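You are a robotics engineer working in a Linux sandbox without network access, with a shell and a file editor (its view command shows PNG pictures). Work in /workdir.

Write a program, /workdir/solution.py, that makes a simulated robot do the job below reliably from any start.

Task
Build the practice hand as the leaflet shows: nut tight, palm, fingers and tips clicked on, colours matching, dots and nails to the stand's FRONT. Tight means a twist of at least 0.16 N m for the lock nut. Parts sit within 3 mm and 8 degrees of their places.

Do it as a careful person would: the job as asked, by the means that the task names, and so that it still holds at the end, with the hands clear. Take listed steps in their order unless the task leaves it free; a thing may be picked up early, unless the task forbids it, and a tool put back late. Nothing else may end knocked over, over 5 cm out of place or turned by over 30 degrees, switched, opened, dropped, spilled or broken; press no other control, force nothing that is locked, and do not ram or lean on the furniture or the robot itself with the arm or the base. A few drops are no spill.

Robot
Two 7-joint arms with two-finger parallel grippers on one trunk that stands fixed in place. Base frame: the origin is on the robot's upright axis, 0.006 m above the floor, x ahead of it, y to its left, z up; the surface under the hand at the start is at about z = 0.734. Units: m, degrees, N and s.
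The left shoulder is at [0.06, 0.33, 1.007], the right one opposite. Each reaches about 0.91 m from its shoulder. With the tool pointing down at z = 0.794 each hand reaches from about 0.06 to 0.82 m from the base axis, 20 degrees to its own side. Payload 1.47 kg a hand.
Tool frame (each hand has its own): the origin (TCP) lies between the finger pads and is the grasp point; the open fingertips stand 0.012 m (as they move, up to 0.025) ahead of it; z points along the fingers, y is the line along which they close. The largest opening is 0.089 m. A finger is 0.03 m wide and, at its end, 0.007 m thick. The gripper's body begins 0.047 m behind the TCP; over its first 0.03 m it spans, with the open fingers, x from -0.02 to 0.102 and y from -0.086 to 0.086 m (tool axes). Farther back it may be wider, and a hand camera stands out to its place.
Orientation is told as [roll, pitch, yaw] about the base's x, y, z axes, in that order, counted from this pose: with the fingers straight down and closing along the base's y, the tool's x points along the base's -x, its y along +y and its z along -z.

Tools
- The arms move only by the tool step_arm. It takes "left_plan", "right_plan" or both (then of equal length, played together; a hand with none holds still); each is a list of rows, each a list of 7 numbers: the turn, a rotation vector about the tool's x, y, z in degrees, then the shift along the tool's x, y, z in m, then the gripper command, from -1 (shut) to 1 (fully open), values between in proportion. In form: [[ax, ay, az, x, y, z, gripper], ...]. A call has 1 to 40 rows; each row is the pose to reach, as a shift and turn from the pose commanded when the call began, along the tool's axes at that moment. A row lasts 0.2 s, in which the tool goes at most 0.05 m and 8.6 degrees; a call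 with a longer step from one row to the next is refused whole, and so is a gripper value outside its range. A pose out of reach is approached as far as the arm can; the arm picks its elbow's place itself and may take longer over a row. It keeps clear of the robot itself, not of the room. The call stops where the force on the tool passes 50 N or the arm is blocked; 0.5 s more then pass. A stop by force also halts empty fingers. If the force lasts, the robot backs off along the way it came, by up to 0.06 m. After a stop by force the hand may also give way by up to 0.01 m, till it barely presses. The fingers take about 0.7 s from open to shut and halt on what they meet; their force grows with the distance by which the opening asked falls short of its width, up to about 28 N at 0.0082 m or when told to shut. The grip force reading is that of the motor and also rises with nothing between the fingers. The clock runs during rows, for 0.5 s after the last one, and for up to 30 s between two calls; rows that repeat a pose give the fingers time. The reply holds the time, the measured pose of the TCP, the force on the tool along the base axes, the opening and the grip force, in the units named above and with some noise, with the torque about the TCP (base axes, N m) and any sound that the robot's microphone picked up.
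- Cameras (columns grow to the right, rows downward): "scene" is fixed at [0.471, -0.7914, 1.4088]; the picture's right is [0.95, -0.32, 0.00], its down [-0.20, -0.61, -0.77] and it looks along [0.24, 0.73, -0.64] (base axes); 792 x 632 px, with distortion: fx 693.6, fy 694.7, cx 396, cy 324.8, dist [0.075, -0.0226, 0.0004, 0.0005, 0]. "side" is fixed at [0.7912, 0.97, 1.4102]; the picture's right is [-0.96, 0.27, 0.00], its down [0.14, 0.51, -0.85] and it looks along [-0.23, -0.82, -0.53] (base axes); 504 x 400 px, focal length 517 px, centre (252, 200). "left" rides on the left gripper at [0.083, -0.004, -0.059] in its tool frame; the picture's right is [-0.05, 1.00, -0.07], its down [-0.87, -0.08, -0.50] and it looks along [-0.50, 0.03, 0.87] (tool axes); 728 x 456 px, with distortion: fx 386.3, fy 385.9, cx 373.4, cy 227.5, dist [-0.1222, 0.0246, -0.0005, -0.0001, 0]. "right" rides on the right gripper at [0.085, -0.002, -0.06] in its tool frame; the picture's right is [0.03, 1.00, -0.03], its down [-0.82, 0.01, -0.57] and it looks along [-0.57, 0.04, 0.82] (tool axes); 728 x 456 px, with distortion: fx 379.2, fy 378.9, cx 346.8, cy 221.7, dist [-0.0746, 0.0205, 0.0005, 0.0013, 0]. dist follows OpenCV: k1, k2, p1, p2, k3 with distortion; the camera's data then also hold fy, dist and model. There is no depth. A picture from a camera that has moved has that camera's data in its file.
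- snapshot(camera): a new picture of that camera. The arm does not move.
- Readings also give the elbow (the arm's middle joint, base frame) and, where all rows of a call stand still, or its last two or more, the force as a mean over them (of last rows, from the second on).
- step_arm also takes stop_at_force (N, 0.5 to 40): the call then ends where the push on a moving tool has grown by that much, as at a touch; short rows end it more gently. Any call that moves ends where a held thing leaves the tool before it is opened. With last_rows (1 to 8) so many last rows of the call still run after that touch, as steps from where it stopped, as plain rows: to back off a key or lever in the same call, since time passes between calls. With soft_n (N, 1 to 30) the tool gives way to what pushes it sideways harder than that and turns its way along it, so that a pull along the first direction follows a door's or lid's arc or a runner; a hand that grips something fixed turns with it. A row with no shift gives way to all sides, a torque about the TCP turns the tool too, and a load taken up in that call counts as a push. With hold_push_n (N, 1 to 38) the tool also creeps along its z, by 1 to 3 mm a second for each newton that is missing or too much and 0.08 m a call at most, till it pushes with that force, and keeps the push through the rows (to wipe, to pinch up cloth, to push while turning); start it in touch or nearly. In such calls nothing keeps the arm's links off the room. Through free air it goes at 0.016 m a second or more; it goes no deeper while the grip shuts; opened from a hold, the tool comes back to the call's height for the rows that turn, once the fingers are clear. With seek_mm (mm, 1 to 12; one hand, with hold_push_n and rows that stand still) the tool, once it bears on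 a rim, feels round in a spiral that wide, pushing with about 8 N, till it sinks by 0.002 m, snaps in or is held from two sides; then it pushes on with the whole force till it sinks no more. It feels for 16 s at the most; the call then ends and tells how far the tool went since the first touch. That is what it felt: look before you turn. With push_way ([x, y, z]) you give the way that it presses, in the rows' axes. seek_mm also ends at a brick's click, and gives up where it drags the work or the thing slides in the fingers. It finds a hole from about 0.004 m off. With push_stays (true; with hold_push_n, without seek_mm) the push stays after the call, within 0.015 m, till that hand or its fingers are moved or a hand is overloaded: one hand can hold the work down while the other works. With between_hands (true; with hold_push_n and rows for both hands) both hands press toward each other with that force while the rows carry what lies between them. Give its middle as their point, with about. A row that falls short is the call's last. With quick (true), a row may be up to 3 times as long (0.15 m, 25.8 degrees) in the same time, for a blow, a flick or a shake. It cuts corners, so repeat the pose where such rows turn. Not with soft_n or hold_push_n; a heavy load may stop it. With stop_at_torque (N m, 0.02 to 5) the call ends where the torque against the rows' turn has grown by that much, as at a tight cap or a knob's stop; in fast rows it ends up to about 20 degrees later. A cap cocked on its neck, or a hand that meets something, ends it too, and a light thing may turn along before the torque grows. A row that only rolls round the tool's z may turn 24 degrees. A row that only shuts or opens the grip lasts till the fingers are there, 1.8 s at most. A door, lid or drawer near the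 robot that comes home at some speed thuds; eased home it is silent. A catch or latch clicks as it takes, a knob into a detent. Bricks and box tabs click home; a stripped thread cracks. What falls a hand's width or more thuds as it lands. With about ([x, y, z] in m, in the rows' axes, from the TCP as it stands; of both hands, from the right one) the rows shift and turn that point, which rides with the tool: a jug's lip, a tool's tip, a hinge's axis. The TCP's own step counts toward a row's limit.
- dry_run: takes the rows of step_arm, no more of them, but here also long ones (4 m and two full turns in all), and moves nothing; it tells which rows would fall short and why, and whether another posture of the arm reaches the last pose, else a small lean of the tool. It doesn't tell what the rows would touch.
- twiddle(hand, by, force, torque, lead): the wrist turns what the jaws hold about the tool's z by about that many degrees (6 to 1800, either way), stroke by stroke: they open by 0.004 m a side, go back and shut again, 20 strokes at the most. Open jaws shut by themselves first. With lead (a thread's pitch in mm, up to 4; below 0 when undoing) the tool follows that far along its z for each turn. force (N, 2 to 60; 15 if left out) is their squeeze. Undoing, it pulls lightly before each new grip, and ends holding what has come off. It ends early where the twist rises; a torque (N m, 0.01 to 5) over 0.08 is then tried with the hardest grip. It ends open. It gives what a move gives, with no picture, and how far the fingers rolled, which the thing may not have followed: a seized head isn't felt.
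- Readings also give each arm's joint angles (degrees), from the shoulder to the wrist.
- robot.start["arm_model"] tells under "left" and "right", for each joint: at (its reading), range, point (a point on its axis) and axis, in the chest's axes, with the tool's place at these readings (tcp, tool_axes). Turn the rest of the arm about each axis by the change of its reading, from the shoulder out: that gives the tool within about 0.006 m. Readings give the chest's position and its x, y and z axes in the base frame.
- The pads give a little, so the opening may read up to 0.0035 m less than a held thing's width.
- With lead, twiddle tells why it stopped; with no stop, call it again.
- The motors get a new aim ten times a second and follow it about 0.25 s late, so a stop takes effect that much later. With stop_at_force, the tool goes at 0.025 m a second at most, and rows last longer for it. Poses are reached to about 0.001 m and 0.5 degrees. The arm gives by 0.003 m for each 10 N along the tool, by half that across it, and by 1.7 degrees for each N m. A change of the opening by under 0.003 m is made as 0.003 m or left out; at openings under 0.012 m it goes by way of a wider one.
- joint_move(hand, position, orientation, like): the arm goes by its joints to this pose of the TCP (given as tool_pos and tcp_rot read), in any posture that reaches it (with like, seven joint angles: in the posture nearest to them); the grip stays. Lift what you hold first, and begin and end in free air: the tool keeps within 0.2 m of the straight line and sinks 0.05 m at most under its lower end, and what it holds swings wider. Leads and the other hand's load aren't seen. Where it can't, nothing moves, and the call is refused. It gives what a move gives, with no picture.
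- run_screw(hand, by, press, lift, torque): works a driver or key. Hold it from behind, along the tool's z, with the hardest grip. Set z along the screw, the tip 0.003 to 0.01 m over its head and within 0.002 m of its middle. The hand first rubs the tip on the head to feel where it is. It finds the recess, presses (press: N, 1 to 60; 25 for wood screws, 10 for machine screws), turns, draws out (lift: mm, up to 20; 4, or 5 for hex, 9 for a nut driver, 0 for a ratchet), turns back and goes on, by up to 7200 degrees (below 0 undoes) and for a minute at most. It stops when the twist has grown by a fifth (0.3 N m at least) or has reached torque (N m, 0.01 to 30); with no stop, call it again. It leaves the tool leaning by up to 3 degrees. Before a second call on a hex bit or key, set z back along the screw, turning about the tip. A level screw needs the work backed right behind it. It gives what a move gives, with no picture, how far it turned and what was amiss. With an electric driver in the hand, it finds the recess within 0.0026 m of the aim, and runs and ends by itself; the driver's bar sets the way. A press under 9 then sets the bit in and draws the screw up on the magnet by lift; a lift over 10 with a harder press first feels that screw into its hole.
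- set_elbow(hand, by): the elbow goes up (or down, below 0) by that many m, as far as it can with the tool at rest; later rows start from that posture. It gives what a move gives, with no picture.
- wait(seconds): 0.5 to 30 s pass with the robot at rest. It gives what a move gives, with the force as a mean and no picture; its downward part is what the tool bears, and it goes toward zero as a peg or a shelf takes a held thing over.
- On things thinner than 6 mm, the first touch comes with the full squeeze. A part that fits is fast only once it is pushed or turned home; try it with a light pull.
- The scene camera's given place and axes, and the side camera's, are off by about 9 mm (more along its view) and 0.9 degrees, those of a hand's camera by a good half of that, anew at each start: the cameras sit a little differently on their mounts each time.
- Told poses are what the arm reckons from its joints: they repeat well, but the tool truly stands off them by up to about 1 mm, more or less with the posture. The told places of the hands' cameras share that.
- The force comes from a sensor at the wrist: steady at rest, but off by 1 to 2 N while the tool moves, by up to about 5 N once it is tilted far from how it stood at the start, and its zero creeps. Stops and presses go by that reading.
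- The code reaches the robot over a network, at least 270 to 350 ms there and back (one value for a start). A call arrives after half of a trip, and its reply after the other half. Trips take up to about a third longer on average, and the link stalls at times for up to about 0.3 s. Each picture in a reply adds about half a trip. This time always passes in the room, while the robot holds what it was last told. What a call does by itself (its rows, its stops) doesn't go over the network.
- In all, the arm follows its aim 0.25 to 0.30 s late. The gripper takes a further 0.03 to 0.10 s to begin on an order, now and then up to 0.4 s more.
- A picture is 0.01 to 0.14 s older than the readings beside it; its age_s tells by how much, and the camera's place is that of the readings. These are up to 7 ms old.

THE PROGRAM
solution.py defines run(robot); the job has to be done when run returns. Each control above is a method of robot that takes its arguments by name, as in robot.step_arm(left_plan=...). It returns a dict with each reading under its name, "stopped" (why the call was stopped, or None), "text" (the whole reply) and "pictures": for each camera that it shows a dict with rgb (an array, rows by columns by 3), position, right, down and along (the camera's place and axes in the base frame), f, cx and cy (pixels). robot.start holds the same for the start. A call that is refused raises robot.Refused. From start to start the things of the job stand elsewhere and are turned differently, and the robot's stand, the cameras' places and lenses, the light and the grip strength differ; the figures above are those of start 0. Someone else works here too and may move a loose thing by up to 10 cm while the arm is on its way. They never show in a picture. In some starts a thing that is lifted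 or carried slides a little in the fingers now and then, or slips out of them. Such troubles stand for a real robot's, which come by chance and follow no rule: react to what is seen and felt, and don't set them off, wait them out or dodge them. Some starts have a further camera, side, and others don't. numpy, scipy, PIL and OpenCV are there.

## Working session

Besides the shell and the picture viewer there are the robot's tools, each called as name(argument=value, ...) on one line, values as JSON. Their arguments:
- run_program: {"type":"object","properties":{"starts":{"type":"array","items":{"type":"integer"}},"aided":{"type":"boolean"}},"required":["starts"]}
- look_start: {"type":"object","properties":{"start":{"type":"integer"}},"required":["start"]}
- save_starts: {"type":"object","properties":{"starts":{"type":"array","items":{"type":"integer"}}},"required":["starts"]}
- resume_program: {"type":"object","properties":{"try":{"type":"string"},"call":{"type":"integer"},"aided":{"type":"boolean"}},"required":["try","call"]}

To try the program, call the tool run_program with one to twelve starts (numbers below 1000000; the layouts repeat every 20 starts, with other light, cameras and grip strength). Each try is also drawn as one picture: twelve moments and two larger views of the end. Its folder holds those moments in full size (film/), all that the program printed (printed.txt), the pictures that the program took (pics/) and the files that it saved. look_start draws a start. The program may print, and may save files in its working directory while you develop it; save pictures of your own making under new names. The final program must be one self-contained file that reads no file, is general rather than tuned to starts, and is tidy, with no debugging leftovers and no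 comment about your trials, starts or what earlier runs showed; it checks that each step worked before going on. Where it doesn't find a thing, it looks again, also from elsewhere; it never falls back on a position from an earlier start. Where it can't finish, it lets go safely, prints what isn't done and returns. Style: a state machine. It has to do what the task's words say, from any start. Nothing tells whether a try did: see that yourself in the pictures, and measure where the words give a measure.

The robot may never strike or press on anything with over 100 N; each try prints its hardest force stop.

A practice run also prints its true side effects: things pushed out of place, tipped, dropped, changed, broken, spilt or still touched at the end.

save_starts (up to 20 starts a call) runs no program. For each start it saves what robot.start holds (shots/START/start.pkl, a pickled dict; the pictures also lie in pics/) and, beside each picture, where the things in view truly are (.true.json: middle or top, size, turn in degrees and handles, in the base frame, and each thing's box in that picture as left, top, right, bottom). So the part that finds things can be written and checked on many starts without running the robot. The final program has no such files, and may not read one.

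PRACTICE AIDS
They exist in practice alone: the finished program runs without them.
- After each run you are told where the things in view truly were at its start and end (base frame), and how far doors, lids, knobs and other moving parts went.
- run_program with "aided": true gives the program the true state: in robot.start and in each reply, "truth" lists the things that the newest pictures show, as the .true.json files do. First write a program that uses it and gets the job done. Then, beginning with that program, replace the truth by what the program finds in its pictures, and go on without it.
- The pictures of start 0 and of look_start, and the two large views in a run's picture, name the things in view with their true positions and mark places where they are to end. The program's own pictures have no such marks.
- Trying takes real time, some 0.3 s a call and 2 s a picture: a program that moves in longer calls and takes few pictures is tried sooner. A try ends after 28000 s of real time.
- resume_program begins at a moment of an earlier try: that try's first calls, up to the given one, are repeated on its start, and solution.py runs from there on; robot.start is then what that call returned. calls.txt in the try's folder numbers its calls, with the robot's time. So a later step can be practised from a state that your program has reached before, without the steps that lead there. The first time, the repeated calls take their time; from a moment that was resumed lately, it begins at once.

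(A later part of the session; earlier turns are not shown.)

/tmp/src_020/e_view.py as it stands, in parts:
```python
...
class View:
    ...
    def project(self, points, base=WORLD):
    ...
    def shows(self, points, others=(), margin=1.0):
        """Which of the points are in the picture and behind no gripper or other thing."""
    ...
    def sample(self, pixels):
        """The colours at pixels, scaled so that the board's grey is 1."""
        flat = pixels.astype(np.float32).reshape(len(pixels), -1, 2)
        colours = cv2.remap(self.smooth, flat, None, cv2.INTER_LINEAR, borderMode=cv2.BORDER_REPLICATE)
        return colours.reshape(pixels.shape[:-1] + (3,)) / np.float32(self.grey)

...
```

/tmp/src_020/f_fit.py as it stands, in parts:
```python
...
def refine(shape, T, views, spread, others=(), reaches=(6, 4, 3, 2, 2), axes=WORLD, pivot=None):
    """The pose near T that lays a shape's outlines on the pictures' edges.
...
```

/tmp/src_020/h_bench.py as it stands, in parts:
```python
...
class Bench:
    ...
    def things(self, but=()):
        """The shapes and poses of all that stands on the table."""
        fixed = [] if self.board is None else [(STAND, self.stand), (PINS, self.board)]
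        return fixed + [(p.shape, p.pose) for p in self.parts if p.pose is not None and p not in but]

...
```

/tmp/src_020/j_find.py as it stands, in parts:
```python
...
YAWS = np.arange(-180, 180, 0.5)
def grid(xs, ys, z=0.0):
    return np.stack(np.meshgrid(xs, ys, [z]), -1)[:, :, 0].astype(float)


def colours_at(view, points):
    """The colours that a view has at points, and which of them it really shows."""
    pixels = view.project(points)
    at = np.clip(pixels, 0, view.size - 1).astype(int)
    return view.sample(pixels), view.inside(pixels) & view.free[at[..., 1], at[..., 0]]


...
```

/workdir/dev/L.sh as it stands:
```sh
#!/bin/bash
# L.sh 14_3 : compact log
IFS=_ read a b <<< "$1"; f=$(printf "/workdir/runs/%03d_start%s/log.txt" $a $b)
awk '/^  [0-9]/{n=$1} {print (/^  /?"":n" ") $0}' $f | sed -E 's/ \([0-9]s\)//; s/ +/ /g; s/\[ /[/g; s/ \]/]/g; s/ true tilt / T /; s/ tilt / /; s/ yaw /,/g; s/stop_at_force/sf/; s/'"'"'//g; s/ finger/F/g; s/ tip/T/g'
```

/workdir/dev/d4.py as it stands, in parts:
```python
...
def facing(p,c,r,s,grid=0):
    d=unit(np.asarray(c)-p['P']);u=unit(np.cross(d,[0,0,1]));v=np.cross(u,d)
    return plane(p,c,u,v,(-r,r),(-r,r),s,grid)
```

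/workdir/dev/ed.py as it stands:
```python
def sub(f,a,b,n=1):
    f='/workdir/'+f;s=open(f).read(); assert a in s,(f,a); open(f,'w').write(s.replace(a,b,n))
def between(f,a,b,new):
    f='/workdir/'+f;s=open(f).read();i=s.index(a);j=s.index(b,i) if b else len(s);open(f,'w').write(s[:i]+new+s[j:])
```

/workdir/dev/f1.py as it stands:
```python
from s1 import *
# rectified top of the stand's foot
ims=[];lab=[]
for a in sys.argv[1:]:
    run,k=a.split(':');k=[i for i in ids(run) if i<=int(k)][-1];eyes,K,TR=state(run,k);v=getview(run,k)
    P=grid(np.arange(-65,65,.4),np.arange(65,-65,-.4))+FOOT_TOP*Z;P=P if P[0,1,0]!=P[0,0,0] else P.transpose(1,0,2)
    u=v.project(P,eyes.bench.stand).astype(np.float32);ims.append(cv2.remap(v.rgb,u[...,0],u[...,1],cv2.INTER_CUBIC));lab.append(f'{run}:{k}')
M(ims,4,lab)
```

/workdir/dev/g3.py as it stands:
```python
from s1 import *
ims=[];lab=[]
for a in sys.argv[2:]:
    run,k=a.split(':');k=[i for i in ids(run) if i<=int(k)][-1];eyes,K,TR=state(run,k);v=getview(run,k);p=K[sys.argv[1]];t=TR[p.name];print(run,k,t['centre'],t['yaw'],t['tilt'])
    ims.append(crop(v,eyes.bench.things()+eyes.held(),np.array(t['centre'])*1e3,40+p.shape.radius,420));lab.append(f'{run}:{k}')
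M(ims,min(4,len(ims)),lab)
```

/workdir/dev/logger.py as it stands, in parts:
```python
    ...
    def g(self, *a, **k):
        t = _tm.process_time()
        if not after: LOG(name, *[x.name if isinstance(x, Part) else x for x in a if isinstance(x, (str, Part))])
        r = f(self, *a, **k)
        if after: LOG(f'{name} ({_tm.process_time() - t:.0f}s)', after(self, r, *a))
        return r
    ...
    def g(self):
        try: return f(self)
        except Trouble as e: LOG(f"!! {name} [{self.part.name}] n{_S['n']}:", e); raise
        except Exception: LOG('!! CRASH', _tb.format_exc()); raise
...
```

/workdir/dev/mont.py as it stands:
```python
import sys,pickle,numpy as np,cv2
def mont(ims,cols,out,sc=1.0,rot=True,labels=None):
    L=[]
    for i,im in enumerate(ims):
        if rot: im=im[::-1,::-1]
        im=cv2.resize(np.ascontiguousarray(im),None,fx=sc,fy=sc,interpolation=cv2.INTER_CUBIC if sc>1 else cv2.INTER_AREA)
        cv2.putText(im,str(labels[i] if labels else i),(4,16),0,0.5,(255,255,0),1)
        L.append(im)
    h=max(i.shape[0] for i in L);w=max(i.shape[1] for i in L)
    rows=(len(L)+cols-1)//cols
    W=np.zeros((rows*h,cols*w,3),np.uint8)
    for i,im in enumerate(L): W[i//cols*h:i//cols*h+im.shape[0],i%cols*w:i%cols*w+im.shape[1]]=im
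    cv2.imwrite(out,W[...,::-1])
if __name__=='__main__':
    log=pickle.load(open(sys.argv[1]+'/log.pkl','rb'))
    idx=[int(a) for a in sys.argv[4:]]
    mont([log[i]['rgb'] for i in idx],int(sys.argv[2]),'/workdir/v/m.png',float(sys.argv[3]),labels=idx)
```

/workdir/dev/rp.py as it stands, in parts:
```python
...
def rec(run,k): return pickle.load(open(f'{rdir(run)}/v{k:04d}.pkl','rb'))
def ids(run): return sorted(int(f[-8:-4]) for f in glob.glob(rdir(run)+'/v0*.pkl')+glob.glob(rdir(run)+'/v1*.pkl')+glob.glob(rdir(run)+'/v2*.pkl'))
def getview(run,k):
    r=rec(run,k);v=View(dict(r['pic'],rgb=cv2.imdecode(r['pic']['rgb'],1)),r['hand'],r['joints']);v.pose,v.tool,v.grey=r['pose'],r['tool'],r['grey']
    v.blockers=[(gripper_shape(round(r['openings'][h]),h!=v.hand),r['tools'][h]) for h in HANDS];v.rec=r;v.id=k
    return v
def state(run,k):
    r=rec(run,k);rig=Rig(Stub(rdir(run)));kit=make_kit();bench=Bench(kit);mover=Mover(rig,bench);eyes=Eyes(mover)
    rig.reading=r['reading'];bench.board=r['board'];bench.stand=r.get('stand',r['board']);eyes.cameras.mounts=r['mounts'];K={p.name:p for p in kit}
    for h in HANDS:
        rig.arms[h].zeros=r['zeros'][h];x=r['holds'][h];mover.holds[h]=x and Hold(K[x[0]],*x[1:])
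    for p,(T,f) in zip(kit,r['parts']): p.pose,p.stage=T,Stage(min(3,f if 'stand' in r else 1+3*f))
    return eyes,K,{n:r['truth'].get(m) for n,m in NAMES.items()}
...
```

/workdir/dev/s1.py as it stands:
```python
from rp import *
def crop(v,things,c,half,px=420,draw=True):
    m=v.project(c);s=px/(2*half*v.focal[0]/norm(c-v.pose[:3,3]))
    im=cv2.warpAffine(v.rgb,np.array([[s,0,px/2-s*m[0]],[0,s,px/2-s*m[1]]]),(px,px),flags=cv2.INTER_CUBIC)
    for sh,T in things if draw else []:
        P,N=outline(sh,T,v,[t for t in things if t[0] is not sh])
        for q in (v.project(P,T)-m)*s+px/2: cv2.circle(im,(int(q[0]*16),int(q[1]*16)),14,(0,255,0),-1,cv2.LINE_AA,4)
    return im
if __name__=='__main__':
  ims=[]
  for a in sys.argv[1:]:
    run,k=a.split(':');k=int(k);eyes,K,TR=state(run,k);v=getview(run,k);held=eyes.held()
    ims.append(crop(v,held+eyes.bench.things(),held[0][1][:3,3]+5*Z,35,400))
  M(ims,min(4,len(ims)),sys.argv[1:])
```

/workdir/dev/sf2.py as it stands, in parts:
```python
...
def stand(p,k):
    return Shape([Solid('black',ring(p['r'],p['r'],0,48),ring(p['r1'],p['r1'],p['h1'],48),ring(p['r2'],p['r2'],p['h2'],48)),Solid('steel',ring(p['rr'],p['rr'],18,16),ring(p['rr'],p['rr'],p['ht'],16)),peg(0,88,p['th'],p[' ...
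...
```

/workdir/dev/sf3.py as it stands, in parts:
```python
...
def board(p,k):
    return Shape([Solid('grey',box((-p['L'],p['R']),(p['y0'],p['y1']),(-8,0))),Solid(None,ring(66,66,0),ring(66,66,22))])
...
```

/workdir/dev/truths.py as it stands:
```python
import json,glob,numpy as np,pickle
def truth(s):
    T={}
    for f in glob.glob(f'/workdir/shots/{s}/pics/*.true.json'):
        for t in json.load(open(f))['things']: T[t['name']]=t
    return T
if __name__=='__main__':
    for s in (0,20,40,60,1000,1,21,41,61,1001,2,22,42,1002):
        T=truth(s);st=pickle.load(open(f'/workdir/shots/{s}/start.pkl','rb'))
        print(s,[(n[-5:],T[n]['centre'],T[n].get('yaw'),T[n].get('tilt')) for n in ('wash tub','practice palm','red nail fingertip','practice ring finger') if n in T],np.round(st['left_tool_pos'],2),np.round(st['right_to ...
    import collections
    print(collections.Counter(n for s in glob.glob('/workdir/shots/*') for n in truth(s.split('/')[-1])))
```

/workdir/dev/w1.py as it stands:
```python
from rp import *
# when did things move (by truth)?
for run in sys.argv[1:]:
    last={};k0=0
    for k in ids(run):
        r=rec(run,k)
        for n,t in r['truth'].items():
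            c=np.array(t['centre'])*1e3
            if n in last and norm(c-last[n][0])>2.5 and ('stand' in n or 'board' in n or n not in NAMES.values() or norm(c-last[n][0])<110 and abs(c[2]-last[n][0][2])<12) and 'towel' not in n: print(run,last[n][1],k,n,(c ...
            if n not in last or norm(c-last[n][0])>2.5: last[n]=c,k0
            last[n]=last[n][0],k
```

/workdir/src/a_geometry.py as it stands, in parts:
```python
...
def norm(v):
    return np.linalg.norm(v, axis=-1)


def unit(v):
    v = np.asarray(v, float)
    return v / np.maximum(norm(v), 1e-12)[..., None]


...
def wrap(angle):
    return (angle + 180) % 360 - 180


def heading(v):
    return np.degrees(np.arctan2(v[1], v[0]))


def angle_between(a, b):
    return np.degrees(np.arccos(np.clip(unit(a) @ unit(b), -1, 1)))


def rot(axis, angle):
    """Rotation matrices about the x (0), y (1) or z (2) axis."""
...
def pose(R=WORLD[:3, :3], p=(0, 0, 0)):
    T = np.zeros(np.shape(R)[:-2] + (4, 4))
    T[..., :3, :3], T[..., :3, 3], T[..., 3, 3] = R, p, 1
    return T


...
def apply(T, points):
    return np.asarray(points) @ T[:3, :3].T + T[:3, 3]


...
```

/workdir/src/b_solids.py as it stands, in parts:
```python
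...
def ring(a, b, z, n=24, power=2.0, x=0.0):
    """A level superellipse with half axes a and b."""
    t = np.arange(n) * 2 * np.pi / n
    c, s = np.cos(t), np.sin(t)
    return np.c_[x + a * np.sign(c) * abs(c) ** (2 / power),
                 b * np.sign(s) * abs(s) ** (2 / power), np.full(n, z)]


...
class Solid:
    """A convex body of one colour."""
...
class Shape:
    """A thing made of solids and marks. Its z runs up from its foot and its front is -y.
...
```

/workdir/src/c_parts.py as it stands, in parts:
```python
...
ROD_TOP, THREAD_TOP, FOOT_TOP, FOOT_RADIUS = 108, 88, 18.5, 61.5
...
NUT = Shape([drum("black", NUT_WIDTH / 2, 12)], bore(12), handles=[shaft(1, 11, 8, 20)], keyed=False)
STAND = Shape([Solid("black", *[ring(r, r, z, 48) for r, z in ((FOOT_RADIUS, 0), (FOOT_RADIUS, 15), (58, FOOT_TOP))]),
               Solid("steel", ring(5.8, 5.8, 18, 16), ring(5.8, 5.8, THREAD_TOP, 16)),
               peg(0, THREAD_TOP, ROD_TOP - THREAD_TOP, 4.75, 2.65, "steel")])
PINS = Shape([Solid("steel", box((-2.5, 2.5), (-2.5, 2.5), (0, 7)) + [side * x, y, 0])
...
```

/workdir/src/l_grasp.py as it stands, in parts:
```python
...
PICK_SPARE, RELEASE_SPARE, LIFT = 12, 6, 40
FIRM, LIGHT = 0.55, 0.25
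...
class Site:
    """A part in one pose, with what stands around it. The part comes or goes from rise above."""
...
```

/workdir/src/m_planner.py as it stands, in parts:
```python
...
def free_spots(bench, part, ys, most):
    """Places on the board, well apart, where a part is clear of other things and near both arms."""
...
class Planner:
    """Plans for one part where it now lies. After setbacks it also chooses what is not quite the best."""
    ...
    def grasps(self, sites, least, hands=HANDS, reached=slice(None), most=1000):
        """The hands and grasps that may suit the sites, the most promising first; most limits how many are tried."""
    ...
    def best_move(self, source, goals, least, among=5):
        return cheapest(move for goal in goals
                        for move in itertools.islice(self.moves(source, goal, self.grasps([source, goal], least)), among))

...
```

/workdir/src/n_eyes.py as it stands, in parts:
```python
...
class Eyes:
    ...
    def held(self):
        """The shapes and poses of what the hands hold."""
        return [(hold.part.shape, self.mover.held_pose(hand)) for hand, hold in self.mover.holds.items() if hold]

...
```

```bash
cd /workdir && cat src/j_find.py; cd dev; timeout 300 python w1.py 22_119 22_106 22_107; ./L.sh 22_119 | grep -E "track|survey|!!" | head -20 | cut -c1-200
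```

```text
# ---------------------------------------------------------------- finding the stand

YAWS = np.arange(-180, 180, 0.5)


def grid(xs, ys, z=0.0):
    return np.stack(np.meshgrid(xs, ys, [z]), -1)[:, :, 0].astype(float)


def colours_at(view, points):
    """The colours that a view has at points, and which of them it really shows."""
    pixels = view.project(points)
    at = np.clip(pixels, 0, view.size - 1).astype(int)
    return view.sample(pixels), view.inside(pixels) & view.free[at[..., 1], at[..., 0]]


def dark_discs(views):
    """Likely places of the stand's foot: a dull dark disc within a duller, brighter ring."""
    radius = norm(grid(*[np.arange(-100, 101, 5)] * 2))
    masks = [m.astype(np.float32) / m.sum() for m in ((radius > 30) & (radius < 57), (radius > 68) & (radius < 95))]
    places = np.array([grid(np.arange(350, 1050, 5), np.arange(-600, 700, 5), z) for z in range(730, 795, 8)])
    total, count = np.zeros(places.shape[:3]), np.full(places.shape[:3], 2.0)
    for view, (k, level) in itertools.product(views, enumerate(places)):
        colours, shown = colours_at(view, level)
        light = np.log(colours + 0.05)
        disc, around = (cv2.filter2D(np.dstack([value * shown, shown]), -1, mask)
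                        for value, mask in zip((light.max(-1), np.minimum(light.min(-1), 0.2)), masks))
        weight = np.minimum(disc[..., 1], around[..., 1]) > 0.7
        total[k] += weight * (around[..., 0] / (around[..., 1] + 1e-3) - disc[..., 0] / (disc[..., 1] + 1e-3))
        count[k] += weight
    merit = total / count
    peaks = merit == ndimage.maximum_filter(merit, (19, 21, 21))
    return places[peaks][np.argsort(-merit[peaks])[:4]] - 9 * Z


def lettering(views, foot):
    """For each of the YAWS of the stand, how much the views show of the word FRONT where it would then be."""
    word = np.zeros(len(YAWS))
    for view in views:
        colours, shown = colours_at(view, foot + box(range(-18, 19), (-48, -45, -42), (FOOT_TOP,)) @ rot(2, -YAWS))
        word += abs(np.diff(colours[..., 1].reshape(len(YAWS), -1, 3), axis=1)).mean((1, 2)) * shown.all(1)
    return word


def board_yaw(views, foot):
    """The turn at which the board's rim best follows the pictures, with the word FRONT ahead of the rod."""
    xs, ys = np.arange(-360, 361, 30), np.arange(-110, 131, 30)
    rim = np.array([np.r_[box(xs, np.add(BOARD_Y, (-d, d)), (0,)), box(np.add(BOARD_X, (-d, d)), ys, (0,))] for d in (-9, 9)])
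    merit, word = np.zeros(len(YAWS)), lettering(views, foot)
    for view in views:
        colours, shown = colours_at(view, foot + np.einsum("aij,bkj->abki", rot(2, YAWS), rim))
        merit += (np.minimum(norm((colours[:, 0] - colours[:, 1]) @ CONTRAST), 0.3) * shown.all(1)).sum(1)
    return YAWS[np.argmax(merit * (word >= np.roll(word, len(YAWS) // 2)))]


def find_board(views):
    """The pose of the board, with its origin under the stand's rod, or None."""
    for foot in dark_discs(views):
        T = refine(STAND, shift(foot), views, (0, 0, 0, 9, 9, 9), reaches=(12, 8, 5))
        T = pose(rot(2, board_yaw(views, T[:3, 3])), T[:3, 3])
        T = refine(BOARD, T, views, (0, 0, 2, 5, 5, 5), reaches=(8, 5, 3, 2, 2))
        if min(support(BOARD, T, views), support(STAND, T, views)) > 0.35:
            return T
    return None


def find_stand(views, built, last):
    """The pose of the stand, with what is built on it, after it has left its last pose; or None."""
    for foot in dark_discs(views):
        T = refine(STAND, pose(last[:3, :3], [*foot[:2], last[2, 3]]), views, (0, 0, 0, 9, 9, 0), reaches=(12, 8, 5, 3))
        yaw = YAWS[ndimage.gaussian_filter1d(lettering(views, T[:3, 3]), 12, mode="wrap").argmax()]
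        if abs(wrap(yaw - heading(last[:3, 0]))) > 4:
            T = pose(rot(2, yaw), T[:3, 3])
        fits = [refine(built, T @ pose(rot(2, turned)), views, (0, 0, 3, 2, 2, 0), reaches=(6, 3, 2))
                for turned in ((0, -12, 12, -24, 24) if built.marks else (0,))]
        merit, T = max(((support(built, T, views), T) for T in fits), key=itemgetter(0))
        if merit > 0.3:
            return T
    return None


22_119 111 121 wrist collar [-1.  0. -9.]
22_119 122 124 wrist collar [ 0. -1. -3.]
22_119 134 146 wrist collar [ 9. 54.  2.]
22_119 134 146 practice hand stand [ 8. 55.  2.]
22_119 168 178 wrist sleeve [ 0.  0. -8.]
22_119 297 305 wrist sleeve [ 0.  0. -9.]
22_119 306 308 wrist sleeve [-1.  0. -3.]
22_119 353 359 lock nut [ 0.  0. -8.]
22_119 360 362 lock nut [ 0. -1. -4.]
22_106 84 91 wrist collar [-35. -46.   0.]
22_106 198 206 wrist collar [ 0.  1. -9.]
22_106 207 209 wrist collar [ 0.  1. -4.]
22_106 284 292 wrist sleeve [ 0.  3. -9.]
22_106 293 295 wrist sleeve [ 0.  0. -3.]
22_106 333 341 lock nut [ 0. -2. -9.]
22_106 342 344 lock nut [ 1.  0. -4.]
22_106 345 542 wrist collar [-3.  3.  0.]
22_106 345 542 wrist sleeve [-2.  3.  0.]
22_106 345 542 practice hand stand [-3.  3.  0.]
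22_106 592 599 practice palm [ 1. -1. -9.]
22_106 600 602 practice palm [-1.  1. -5.]
22_106 818 825 practice palm [-1.  0. -9.]
22_106 826 828 practice palm [ 0.  0. -4.]
22_106 829 840 practice palm [2. 4. 0.]
22_106 1046 1053 practice palm [ 0.  0. -7.]
22_106 1054 1056 practice palm [ 0.  0. -5.]
22_106 1057 1072 practice thumb [18. 53. 10.]
22_106 1189 1195 practice palm [ 0.  1. -9.]
22_106 1196 1198 practice palm [-2. -1. -4.]
22_106 1251 1253 practice thumb [-5.  0. -4.]
22_106 1294 1301 practice index finger [-1. -2. -8.]
22_106 1302 1304 practice index finger [ 0.  0. -3.]
22_106 1541 1543 practice middle finger [ 0.  1. -3.]
22_106 1651 1653 practice ring finger [ 0.  0. -3.]
22_106 1774 1775 practice little finger [ 0.  0. -3.]
22_106 1896 1898 red nail fingertip [-1.  0. -4.]
22_106 2000 2002 pink nail fingertip [ 1.  0. -4.]
22_106 2040 2047 purple nail fingertip [32. 27. 11.]
22_106 2096 2098 purple nail fingertip [ 1. -1. -3.]
22_106 2185 2188 teal nail fingertip [-5. 81.  2.]
22_106 2214 2217 teal nail fingertip [ -1. -81.   2.]
22_106 2275 2278 teal nail fingertip [   1. -109.    2.]
22_106 2305 2308 teal nail fingertip [-3. 81.  2.]
22_106 2335 2338 teal nail fingertip [  1. -80.   1.]
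22_106 2365 2368 teal nail fingertip [35. 91.  1.]
22_106 2451 2453 teal nail fingertip [ 1.  0. -4.]
22_106 2454 2467 teal nail fingertip [  0.   0. -11.]
22_106 2548 2550 yellow nail fingertip [ 1.  0. -3.]
22_107 176 183 wrist collar [ 0.  0. -9.]
22_107 184 186 wrist collar [-1.  0. -3.]
22_107 212 219 wrist sleeve [  9. -39.   0.]
22_107 257 265 wrist sleeve [ 0.  0. -9.]
22_107 266 268 wrist sleeve [ 0.  0. -4.]
22_107 307 316 lock nut [-1.  1. -8.]
22_107 317 319 lock nut [ 1. -1. -4.]
22_107 467 471 practice palm [-30. -92.   0.]
22_107 518 525 practice palm [ 0. -1. -9.]
22_107 526 528 practice palm [ 1.  0. -3.]
22_107 599 605 practice thumb [ 17. -91.   8.]
22_107 653 655 practice thumb [-5. -1. -4.]
22_107 740 748 practice index finger [  1.   1. -10.]
22_107 749 751 practice index finger [ 0.  0. -3.]
22_107 807 809 practice middle finger [-1.  0. -4.]
22_107 863 865 practice ring finger [ 0.  1. -3.]
22_107 960 962 practice little finger [-1.  0. -4.]
22_107 1048 1050 red nail fingertip [ 0.  2. -4.]
22_107 1095 1185 practice palm [-3.  0.  0.]
22_107 1095 1185 practice thumb [-5.  0.  0.]
22_107 1095 1185 practice index finger [-4.  0.  0.]
22_107 1231 1233 red nail fingertip [-2.  1. -3.]
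22_107 1328 1330 pink nail fingertip [ 0.  0. -3.]
22_107 1331 1343 pink nail fingertip [ -1.   1. -11.]
22_107 1428 1430 purple nail fingertip [ 0.  0. -4.]
22_107 1431 1441 purple nail fingertip [ -1.   0. -11.]
22_107 1559 1561 teal nail fingertip [ 0.  1. -3.]
22_107 1687 1689 yellow nail fingertip [ 0. -1. -5.]
22_107 1690 1706 lock nut [-3.  0.  0.]
22_107 1690 1706 yellow nail fingertip [  0.   1. -11.]
73 survey (40s) board [694.5 145.5 757.2] -91.8 missing [littleT]
122 track s[0.72, 0.72, 0.72] [694.4 145.6] -91.8 true [693. 145.] -92.0
125 track s[0.71, 0.71, 0.71] [694.7 145.7] -91.8 true [693. 145.] -92.0
134 track s[0.62, 0.62, 0.62] [694. 145.8] -91.9 true [693. 145.] -92.0
179 !! put_on [sleeve] n179: the stand is not where it was
268 survey (31s) board [694.5 145.5 757.2] -91.8 missing [littleT]
306 track s[0.61, 0.6, 0.6] [702.2 200.5] -61.9 true [701. 200.] -59.0
309 track s[0.58, 0.58, 0.58] [702.2 200.5] -61.9 true [701. 200.] -59.0
320 track s[0.7, 0.7, 0.7] [702.2 200.4] -61.9 true [702. 200.] -59.0
360 track s[0.69, 0.69, 0.69] [702.3 199.9] -61.9 true [702. 200.] -59.0
363 track s[0.68, 0.68, 0.68] [702.2 199.9] -61.9 true [702. 200.] -59.0
467 track s[0.6, 0.6, 0.6] [703. 200.] -61.9 true [702. 199.] -59.0
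479 !! pick [palm] n479: no way to grip the palm
489 !! pick [palm] n489: no way to grip the palm
499 !! pick [palm] n499: no way to grip the palm
509 !! pick [palm] n509: no way to grip the palm
519 !! pick [palm] n519: no way to grip the palm
529 !! pick [palm] n529: no way to grip the palm
539 !! pick [palm] n539: no way to grip the palm
549 !! pick [palm] n549: no way to grip the palm
```

```bash
cd /workdir/dev; ./L.sh 22_106 | grep -B2 -E "track" | grep -E "snap|track" | head -24 | cut -c1-120 | tr '\n' ';'; timeout 100 python f1.py 22_106:548 22_106:545 22_106:600 22_106:1086 22_107:440 22_107:445 22_101:305 22_119:465
```

```text
 206 snap left; 207 snap right;207 track s[0.7, 0.7, 0.7] [724.8 83.2] -88.5 true [724. 83.] -89.0; 209 snap left; 210 snap right;210 track s[0.71, 0.71, 0.71] [724.8 83.1] -88.5 true [724. 83.] -89.0; 221 snap left; 222 snap right;222 track s[0.72, 0.72, 0.73] [724.6 83.2] -88.5 true [724. 83.] -89.0; 253 snap left; 254 snap right;254 track s[0.68, 0.68, 0.68] [724. 83.] -88.5 true [724. 83.] -89.0; 292 snap left; 293 snap right;293 track s[0.71, 0.71, 0.71] [724.1 83.] -88.6 true [724. 83.] -89.0; 295 snap left; 296 snap right;296 track s[0.72, 0.72, 0.72] [724.1 82.9] -88.6 true [724. 83.] -89.0; 303 snap left; 304 snap right;304 track s[0.69, 0.69, 0.69] [724. 83.] -88.6 true [724. 83.] -89.0; 341 snap left; 342 snap right;342 track s[0.64, 0.64, 0.64] [724.2 82.9] -88.6 true [724. 83.] -89.0;
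```

View /workdir/v/m.png

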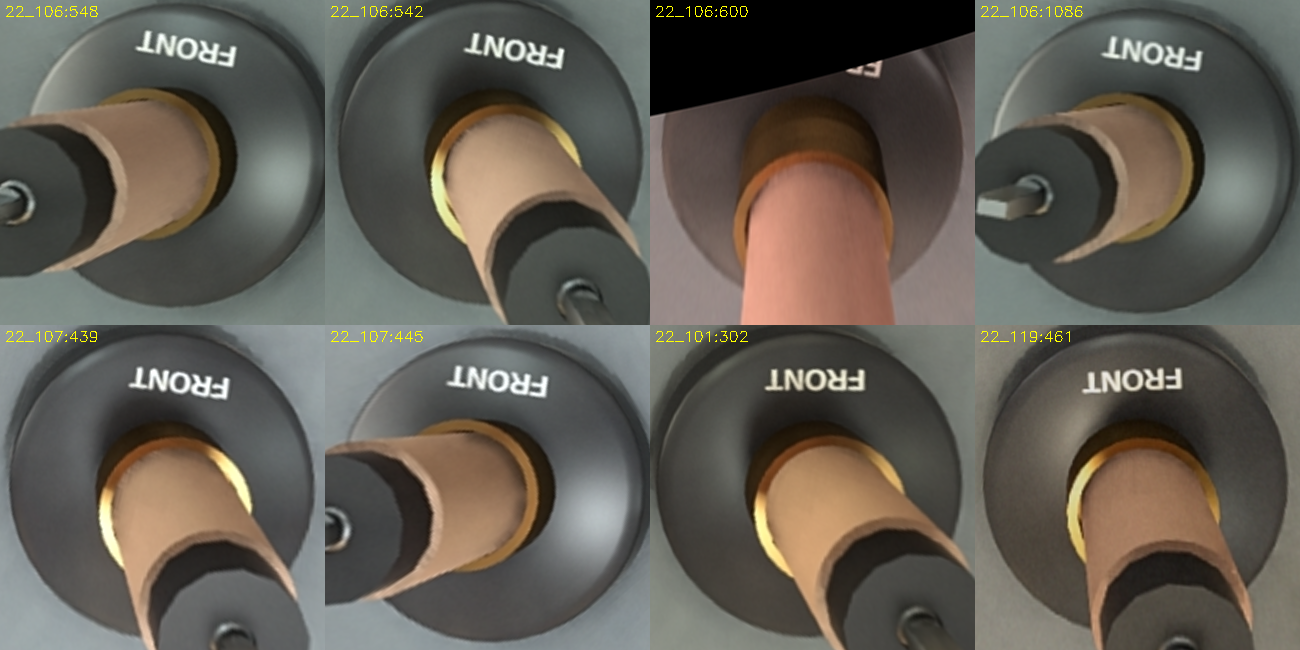

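```bash
cd /workdir/dev; ./L.sh 22_119 | awk '$1>=126 && $1<=150' | cut -c1-190; cat ../runs/022_start119/printed.txt | head -5; ls ../runs/022_start119 | grep -v pkl; python - <<'E'
from rp import *
for k in (73,122,134,142,146,168,306):
    k=[i for i in ids('22_119') if i<=k][-1];t=rec('22_119',k)['truth'];print(k,t['practice hand stand']['centre'],t['practice hand stand']['yaw'],t['practice hand stand']['tilt'],t['wrist sleeve']['centre'],t['wrist collar']['centre'])
E
```

```text
 126 t217 step_ l [687.6 142.3 897.5] F [-0.2 0.1 0.1] Tz-0.03 w56.1 {sf: 5.0} 
 127 t225 step_ l [688.1 142.4 858.8] F [-0.5 0.3 -0.2] Tz-0.06 w56.1 {sf: 4} {stopped: row 36: touch}
 128 t227 step_ l [687. 142.8 854.1] F [2.5 -0.3 1.] Tz-0.04 w56.1 
128 bear 6 load [2.7 -0.4 0.9] turned [-0.1 -0.1 -0.1] off [-0.9 0.1 47.5]
 129 t236 step_ l [687.2 143.1 812.3] F [0.7 0.9 -0.9] Tz-0.19 w56.1 {sf: 4} {stopped: row 37: touch (hand on the other arm)}
 130 t238 step_ l [687.1 142.9 807.8] F [3.6 -0.4 5.5] Tz-0.31 w56.1 
130 bear 11 load [3.8 -0.5 5.4] turned [-0.2 0.6 -0.2] off [-1.1 0.2 1.1]
130 slide_on collar k0 True off [-1.1 0.2 1.1]
130 release collar clicks 0 off [-1.1 0.2 1.1]
 131 t239 step_ l [687.4 143.3 807.9] F [0.1 2.1 0.9] Tz-0.19 w62.8 
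 132 t241 step_ l [679.1 143.9 811.8] F [0. 0.8 0.6] Tz-0.07 w62.8 {sf: 10} {stopped: row 5: touch}
 133 snap left
 134 snap right
134 track s[0.62, 0.62, 0.62] [694. 145.8] -91.9 true [693. 145.] -92.0
134 on_seat collar q0.73 [0. -0.4 0.9] [1.8 -0.2 0.] SEAT [694. 145.8 784.2] 0.0,-91.9 | err [1. -0.2 0.2] T 0,23.0
 135 t244 joint l [656.8 226. 880.2] F [7.9 -3.3 -2.1] Tz-0.03 w64.0 
 136 t246 joint l [602.6 286.6 968.4] F [-0.2 0.2 0.7] Tz-0.02 w62.8 
 137 t247 joint l [525.7 320.4 1062.3] F [0. -0.2 0.6] Tz0.01 w62.8 
 138 t249 joint l [459.7 396.3 1097.2] F [-0.1 0.2 0.2] Tz-0.02 w62.8 
 139 t250 joint r [570.9 70.8 948.3] F [0.3 0.2 -0.7] Tz0.00 w88.8 
 140 t252 joint r [556.3 44.1 978.1] F [0. 0.2 0.] Tz-0.03 w88.8 
 141 t253 joint r [565.9 -18.5 973.1] F [-0.7 0.6 -0.4] Tz-0.13 w88.8 
 142 t254 joint r [598.4 -114.7 984.4] F [-0.4 0.4 -0.1] Tz-0.07 w88.8 
 143 t256 joint r [602.2 -164.7 920.2] F [-0.2 -0.4 0.2] Tz0.01 w88.8 
 144 t257 joint r [607. -194.9 871.] F [-0.2 0. 0.] Tz-0.02 w88.8 
 146 snap right
 147 t260 joint r [618.7 -170.1 864.5] F [-0.4 -0.3 -0.1] Tz0.00 w88.8 
 148 t262 joint r [622. -153.9 862.8] F [-0.1 0.9 0.2] Tz-0.07 w88.8 
 149 t263 joint r [621. -152.2 868.4] F [-0.5 0.4 0.1] Tz-0.05 w88.8 
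 150 t265 joint r [621.4 -165.4 886.4] F [-0.1 -0.2 0.3] Tz0.01 w88.8 
put_on: the stand is not where it was
pick: no way to grip the palm
pick: no way to grip the palm
pick: no way to grip the palm
pick: no way to grip the palm
calls.txt
film
film.png
log.txt
pics
printed.txt
solution.py
73 [0.693, 0.145, 0.811] -92.0 0 [0.676, -0.161, 0.783] [0.579, 0.282, 0.764]
122 [0.693, 0.145, 0.811] -92.0 0 [0.676, -0.161, 0.783] [0.694, 0.146, 0.878]
134 [0.693, 0.145, 0.811] -92.0 0 [0.676, -0.161, 0.783] [0.693, 0.146, 0.784]
134 [0.693, 0.145, 0.811] -92.0 0 [0.676, -0.161, 0.783] [0.693, 0.146, 0.784]
146 [0.701, 0.2, 0.813] -59.0 2 [0.676, -0.161, 0.783] [0.702, 0.2, 0.786]
168 [0.701, 0.2, 0.813] -59.0 2 [0.693, 0.146, 0.906] [0.701, 0.2, 0.786]
306 [0.701, 0.2, 0.813] -59.0 2 [0.702, 0.2, 0.898] [0.701, 0.2, 0.785]
```

```bash
cd /workdir/dev; cat data.py | head -30; cat > f2.py <<'E'
from s1 import *
# mean rectified word, from views where the stand's true yaw is known
acc=[];
for run in ['22_101','22_104','22_116','22_118','22_107']:
    for k in ids(run):
        r=rec(run,k)
        if r['stand'] is None or k>600: continue
        eyes,K,TR=state(run,k);v=getview(run,k);S=eyes.bench.stand
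        if norm(v.pose[:3,3]-S[:3,3])>330: continue
        T=pose(rot(2,r['truth']['practice hand stand']['yaw']),S[:3,3])
        P=apply(T,grid(np.arange(-26,26,.125),np.arange(-35,-53,-.125),FOOT_TOP))
        if not v.shows(P[::16,::16].reshape(-1,3),eyes.bench.things()[2:]+eyes.held()).all(): continue
        if unit(v.pose[:3,3]-P[0,0])[2]<.5: continue
        acc.append(v.sample(v.project(P))[...,1])
print(len(acc));m=np.mean(acc,0);m=(m-m.min())/np.ptp(m)
ys,xs=np.nonzero(m>.5);print(-26+xs.min()/8,-26+xs.max()/8,-35-ys.min()/8,-35-ys.max()/8)
ink=cv2.putText(np.zeros((80,300),np.uint8),'FRONT',(10,60),cv2.FONT_HERSHEY_SIMPLEX,2,255,9);x,y,w,h=cv2.boundingRect(ink)
o=np.zeros_like(m);o[ys.min():ys.max(),xs.min():xs.max()]=cv2.resize(ink[y:y+h,x:x+w],(np.ptp(xs),np.ptp(ys)))/255
cv2.imwrite('/workdir/v/m.png',np.vstack([m,o])*255)
E
timeout 900 python f2.py
```

```text
import sys,pickle,time,glob,os
for f in sorted(glob.glob('/workdir/src/*.py')): exec(compile(open(f).read(),f,'exec'))
from mont import mont
from truths import truth
np.set_printoptions(precision=2,suppress=True,linewidth=170)
class Replay:
    class Refused(Exception): pass
    def __init__(s,n): s.start=pickle.load(open(f'/workdir/shots/{n}/start.pkl','rb'))
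    def snapshot(s,camera): return {'pictures':{camera:s.p}}
RUNS=sorted(glob.glob('/workdir/runs/00[67]_*'),key=lambda r:int(r.split('start')[1]))
def load(run):
    n=int(run.split('start')[1]);r=Replay(n);rig=Rig(r);cams=Cameras(rig);views=[];T=truth(n)
    for p in pickle.load(open(run+'/log.pkl','rb'))[1:]:
        r.p=p;rig.reading=p['read'];views.append(cams.snap(p['cam']))
        for t in p['truth'] or []: T[t['name']]=t
    return n,cams,views,T
def ready(run):
    n,cams,views,T=load(run);cams.mounts,z,_=pickle.load(open(f'/workdir/dev/cal{n}.pkl','rb'))
    for h in HANDS: cams.rig.arms[h].zeros=z[h]
    for v in views: cams.place(v)
    return n,cams,views,T
SH={'wrist collar':COLLAR,'wrist sleeve':SLEEVE,'lock nut':NUT,'practice palm':PALM}
for d in DIGITS:
    SH['practice thumb' if d.name=='thumb' else f'practice {d.name} finger']=finger_shape(d.colour,d.half_width,d.length)
    SH[f'{d.colour} nail fingertip']=tip_shape(d.colour,.92*d.half_width)
def tpose(t):
    R=rot(2,t['yaw'])@rot(0,t['tilt']);return pose(R,np.array(t['centre'])*1e3-R@SH[t['name']].middle)
def show(sh,T,v,px=200,others=(),pad=10):
    P,N=outline(sh,T,v,others);u=v.project(sh.corners,T);m=(u.min(0)+u.max(0))/2;s=px/((u.max(0)-u.min(0)).max()+pad)
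    im=cv2.warpAffine(v.rgb,np.array([[s,0,px/2-s*m[0]],[0,s,px/2-s*m[1]]]),(px,px),flags=cv2.INTER_CUBIC)
54
-19.875 19.25 -38.25 -47.25[ WARN:0@9.656] global loadsave.cpp:1063 imwrite_ Unsupported depth image for selected encoder is fallbacked to CV_8U.
```

View /workdir/v/m.png

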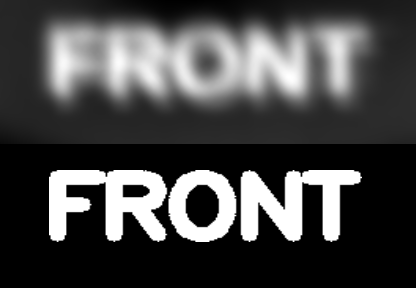

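```bash
cd /workdir/dev; cp -r ../src /tmp/src_022; python - <<'E'
from ed import *
sub('src/j_find.py','''def board_yaw(''','''def facing(views, stand):
    """The stand's pose, turned to where the views show the word FRONT, if it can be read in them."""
    ink = cv2.putText(np.zeros((80, 220), np.uint8), "FRONT", (10, 60), cv2.FONT_HERSHEY_SIMPLEX, 2, 255, 7)
    x, y, width, height = cv2.boundingRect(ink)
    ink = np.pad(cv2.resize(ink[y:y + height, x:x + width], (40, 9), interpolation=cv2.INTER_AREA), 2).ravel()
    word = grid(np.arange(-21.5, 22), np.arange(-37, -50, -1), FOOT_TOP).reshape(-1, 3)
    merit = np.zeros(len(YAWS))
    for view in views:
        colours, shown = colours_at(view, stand[:3, 3] + word @ rot(2, -YAWS))
        light = colours[..., 1] - colours[..., 1].mean(1, keepdims=True)
        merit += np.maximum(unit(light) @ unit(ink - ink.mean()) - 0.45, 0) * shown.all(1)
    return pose(rot(2, YAWS[merit.argmax()]), stand[:3, 3]) if merit.any() else stand


def board_yaw(''')
E
cat > f3.py <<'E'
from s1 import *
for run in sys.argv[1:]:
    o=[];n=0
    for k in ids(run):
        r=rec(run,k)
        if r['stand'] is None or k>900: continue
        v=getview(run,k);S=r['stand'];n+=1
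        T=facing([v],S)
        if T is not S: o.append((k,round(float(wrap(heading(T[:3,0])-r['truth']['practice hand stand']['yaw'])),1)))
    e=np.array([x[1] for x in o]);print(run,n,len(o),e.mean().round(2),e.std().round(2),[x for x in o if abs(x[1])>2])
E
timeout 900 python f3.py 22_101 22_104 22_106 22_107 22_115 22_116 22_118 22_119
```

```text
22_101 135 15 0.63 1.75 [(86, 4.5), (132, -3.0), (308, 2.5), (837, 2.5)]
22_104 128 45 -3.73 24.81 [(86, 4.0), (105, -168.0), (491, 3.5), (570, 3.0), (608, -2.5), (775, 3.0), (809, -2.5), (882, -2.5)]
22_106 78 12 0.12 1.43 [(175, -3.0), (262, -3.0)]
22_107 127 31 0.66 1.94 [(81, 2.5), (86, 4.0), (91, 5.5), (621, 5.0), (780, 4.5)]
22_115 129 25 -0.4 1.62 [(124, 3.0), (523, -2.5), (545, -2.5), (587, -5.5), (843, 2.5)]
22_116 130 12 0.79 2.47 [(84, 4.5), (124, 5.0), (132, -3.5), (342, 2.5), (823, -3.5)]
22_118 140 23 0.09 1.66 [(131, -4.0), (308, -2.5), (490, 3.0), (758, 2.5), (777, 3.0), (890, 3.0)]
22_119 83 8 -15.88 46.59 [(88, 5.5), (111, -139.0), (282, 4.5), (467, 2.5)]
```

```bash
cd /workdir/dev; python - <<'E'
from ed import *
sub('src/j_find.py','''def facing(views, stand):''','''def facing(views, stand, others=()):''')
sub('src/j_find.py','''        colours, shown = colours_at(view, stand[:3, 3] + word @ rot(2, -YAWS))
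''','''        foot = refine(FOOT, stand, [view], (0, 0, 0, 3, 3, 0), others, (8, 5, 3, 2))[:3, 3]
        colours, shown = colours_at(view, foot + word @ rot(2, -YAWS))
''')
sub('src/j_find.py','- 0.45, 0) * shown','- 0.55, 0) * shown')
sub('src/c_parts.py','''STAND = Shape([Solid("black", *[ring(r, r, z, 48) for r, z in ((FOOT_RADIUS, 0), (FOOT_RADIUS, 15), (58, FOOT_TOP))]),
               Solid("steel", ring(5.8, 5.8, 18, 16), ring(5.8, 5.8, THREAD_TOP, 16)),
''','''FOOT = Shape([Solid("black", *[ring(r, r, z, 48) for r, z in ((FOOT_RADIUS, 0), (FOOT_RADIUS, 15), (58, FOOT_TOP))])])
STAND = Shape([*FOOT.solids, Solid("steel", ring(5.8, 5.8, 18, 16), ring(5.8, 5.8, THREAD_TOP, 16)),
''')
E
sed -i 's/T=facing(\[v\],S)/eyes=state(run,k)[0];T=facing([v],S,eyes.bench.things()[2:]+eyes.held())/' f3.py
timeout 1500 python f3.py 22_101 22_104 22_106 22_107 > a.txt & timeout 1500 python f3.py 22_115 22_116 22_118 22_119; wait; cat a.txt
```

```text
22_115 129 15 -0.23 1.3 [(124, 3.0)]
22_116 130 8 1.75 1.8 [(84, 4.0), (124, 5.5)]
22_118 140 10 0.25 0.9 []
22_119 83 4 1.38 1.63 [(88, 4.0)]
22_101 135 12 0.71 1.2 [(86, 4.0)]
22_104 128 30 0.42 0.84 []
22_106 78 10 0.85 0.45 []
22_107 127 16 0.19 1.01 [(621, 3.0)]
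```

```bash
cd /workdir/dev; cp /tmp/src_022/c_parts.py ../src/; python - <<'E'
from ed import *
sub('src/j_find.py','''def facing(views, stand, others=()):''','''def facing(views, built, stand, others=()):''')
sub('src/j_find.py','refine(FOOT, stand,','refine(built, stand,')
E
sed -i 's/T=facing(\[v\],S,eyes.bench.things()\[2:\]+eyes.held())/T=facing([v],eyes.bench.built(),S,eyes.bench.loose()+eyes.held())/' f3.py
timeout 1500 python f3.py 22_101 22_104 22_106 22_107 > a.txt & timeout 1500 python f3.py 22_115 22_116 22_118 22_119; wait; cat a.txt; ./L.sh 22_106 | awk '$1>=2150 && $1<=2400' | grep -E "plan|inspect|!!" | cut -c1-200
```

```text
22_115 129 21 0.0 1.39 [(124, 3.0), (587, -2.5)]
22_116 130 6 0.33 0.37 []
22_118 140 13 0.31 1.25 [(490, 2.5)]
22_119 83 10 0.8 1.36 [(88, 4.0), (282, 2.5)]
22_101 135 14 0.86 1.11 [(86, 4.0)]
22_104 128 34 0.54 1.0 [(86, 2.5), (491, 2.5)]
22_106 78 13 0.65 0.89 []
22_107 127 20 0.5 1.06 [(91, 2.5), (621, 3.0)]
2175 inspect ringT [643.2 179.2 748.6] 98.6,-67.3 | err [0.2 -0.8 -0.4] T 98,-67.0
2175 plan ringT: left merit 0.66 th90 ph-40 w17.0 cost -1.4 to [622.6 256.6 749.2] seats=False 
2204 inspect ringT [640.8 261.5 748.7] 98.8,-70.9 | err [0.8 -0.5 -0.3] T 98,-71.0
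2204 plan ringT: left merit 0.66 th89 ph-43 w17.8 cost -1.5 to [624.6 176.6 749.2] seats=False 
2234 inspect ringT [642.8 178.6 748.7] 98.7,-74.7 | err [-0.2 -0.4 -0.3] T 98,-75.0
2234 plan ringT: left merit 0.67 th99 ph-44 w17.9 cost -1.4 to [628.1 277.1 749.2] seats=False 
2265 inspect ringT [640.1 289.6 748.6] 98.5,-34.1 | err [0.1 -0.4 -0.4] T 98,-33.0
2265 plan ringT: left merit 0.73 th95 ph-40 w17.0 cost -1.9 to [624.6 176.6 749.2] seats=False 
2295 inspect ringT [642.1 179.8 748.6] 98.6,-72.2 | err [0.1 -1.2 -0.4] T 98,-72.0
2295 plan ringT: left merit 0.83 th89 ph-43 w17.9 cost -2.1 to [628.9 247.1 749.2] seats=False 
2325 inspect ringT [640.3 260.5 748.4] 98.5,-33.7 | err [0.3 -0.5 -0.6] T 98,-33.0
2325 plan ringT: left merit 0.83 th95 ph-40 w17.0 cost -2.4 to [624.6 176.6 749.2] seats=False 
2355 inspect ringT [642.3 180.1 749.] 98.6,-72.8 | err [0.3 -0.9 0.] T 98,-73.0
2355 plan ringT: left merit 0.84 th99 ph-43 w17.9 cost -2.3 to [663.6 278.9 749.2] seats=False 
2383 inspect ringT [678.4 269.2 748.4] 98.2,-116.1 | err [0.4 -0.8 -0.6] T 98,-116.0
2383 plan ringT: left merit -0.02 th90 ph-50 w16.9 cost 12.6 to [620.3 -70.1 741.4] seats=False 
```

```bash
cd /workdir/dev; cat p3.py; cat > p4.py <<'E'
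from rp import *
run,k,name=sys.argv[1:4]
eyes,K,TR=state(run,int(k));p=K[name];P=Planner(eyes.mover,p)
print(p.pose.round(2),'up',p.pose[2,:3])
def d(g):
    G=g.pose;return f"th{angle_between(G[:3,2],-Z)*np.sign(G[2,0]+1e-9):.0f}/ph{wrap(heading(G[:3,1])-90):.0f}/{g.merit:.2f}"
G=P.grasps([P.here],LIGHT);print(len(G),[h[0]+d(g) for h,g in G[:400] if abs(angle_between(g.pose[:3,2],-Z))<92][:60])
G=P.grasps([P.here,P.seats[0]],LIGHT);print('seat',len(G),[h[0]+d(g) for h,g in G[:20]])
for spot in (*free_spots(P.bench, p, range(-70, 41, 10), 3), *free_spots(P.bench, p, (-108, -100), 5)):
    o=[]
    for yaw in range(-180,180,20):
        site = Site(P.bench, p, pose(P.bench.board[:3, :3] @ rot(2, yaw), spot), PICK_SPARE)
        G=P.grasps([P.here,site],LIGHT)
        if G: m=P.best_move(P.here,[site],LIGHT,3);o.append((yaw,len(G),d(G[0][1]),m and round(float(m.cost),1)))
    print(spot,o)
E
python - <<'E'
from rp import *
print([i for i in ids('22_106') if 2170<i<2240])
E
timeout 900 python p4.py 22_106 2179 'ring tip' || true
```

```text
from rp import *
from p2 import plans
eyes,K,TR=state(sys.argv[1],int(sys.argv[2]));p=K[sys.argv[3]];T0=p.pose
for h in HANDS: eyes.rig.reading[h+'_joint angles']=eyes.mover.homes[h]
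for d in ((0,0,0),(25,0,0),(25,-110,0),(-30,0,0)):
    p.pose=shift(d)@T0;print(plans(eyes.mover,p),flush=True)
[2175, 2180, 2185, 2188, 2198, 2204, 2209, 2214, 2217, 2228, 2234, 2239]Traceback (most recent call last):
  File "/workdir/dev/p4.py", line 3, in <module>
    eyes,K,TR=state(run,int(k));p=K[name];P=Planner(eyes.mover,p)
              ~~~~~^^^^^^^^^^^^
  File "/workdir/dev/rp.py", line 14, in state
    r=rec(run,k);rig=Rig(Stub(rdir(run)));kit=make_kit();bench=Bench(kit);mover=Mover(rig,bench);eyes=Eyes(mover)
  File "/workdir/dev/rp.py", line 7, in rec
    def rec(run,k): return pickle.load(open(f'{rdir(run)}/v{k:04d}.pkl','rb'))
                                       ~~~~^^^^^^^^^^^^^^^^^^^^^^^^^^^^^^^^^^
FileNotFoundError: [Errno 2] No such file or directory: '/workdir/runs/022_start106/v2179.pkl'
```

```bash
cd /workdir/dev; timeout 900 python p4.py 22_106 2180 'ring tip'; timeout 100 python g3.py 'ring tip' 22_106:2175 22_106:2180 22_106:2204 22_106:2383
```

```text
[[  0.27   0.07   0.96 627.24]
 [ -0.64  -0.73   0.23 174.98]
 [  0.72  -0.68  -0.15 750.81]
 [  0.     0.     0.     1.  ]] up [ 0.72 -0.68 -0.15]
36 ['lth90/ph-40/0.66', 'lth-90/ph140/0.66', 'lth-90/ph130/0.17', 'lth90/ph-50/0.17', 'lth-85/ph130/0.03', 'lth85/ph-50/0.03', 'lth85/ph-40/0.11', 'lth-85/ph140/0.11', 'lth-80/ph130/-0.10', 'lth80/ph-50/-0.10']
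seat 0 []
[651.56 190.82 741.42] []
[649.49 270.79 741.42] []
[727.73 -47.29 741.41] []
[617.96  19.89 741.42] []
[614.6  149.85 741.42] []
[612.54 229.82 741.42] []
[618.73 300.01 741.42] []
[608.92 369.78 741.42] []
22_106 2175 [0.643, 0.18, 0.749] -67.0 98
22_106 2180 [0.643, 0.18, 0.749] -67.0 98
22_106 2204 [0.64, 0.262, 0.749] -71.0 98
22_106 2383 [0.678, 0.27, 0.749] -116.0 98
```

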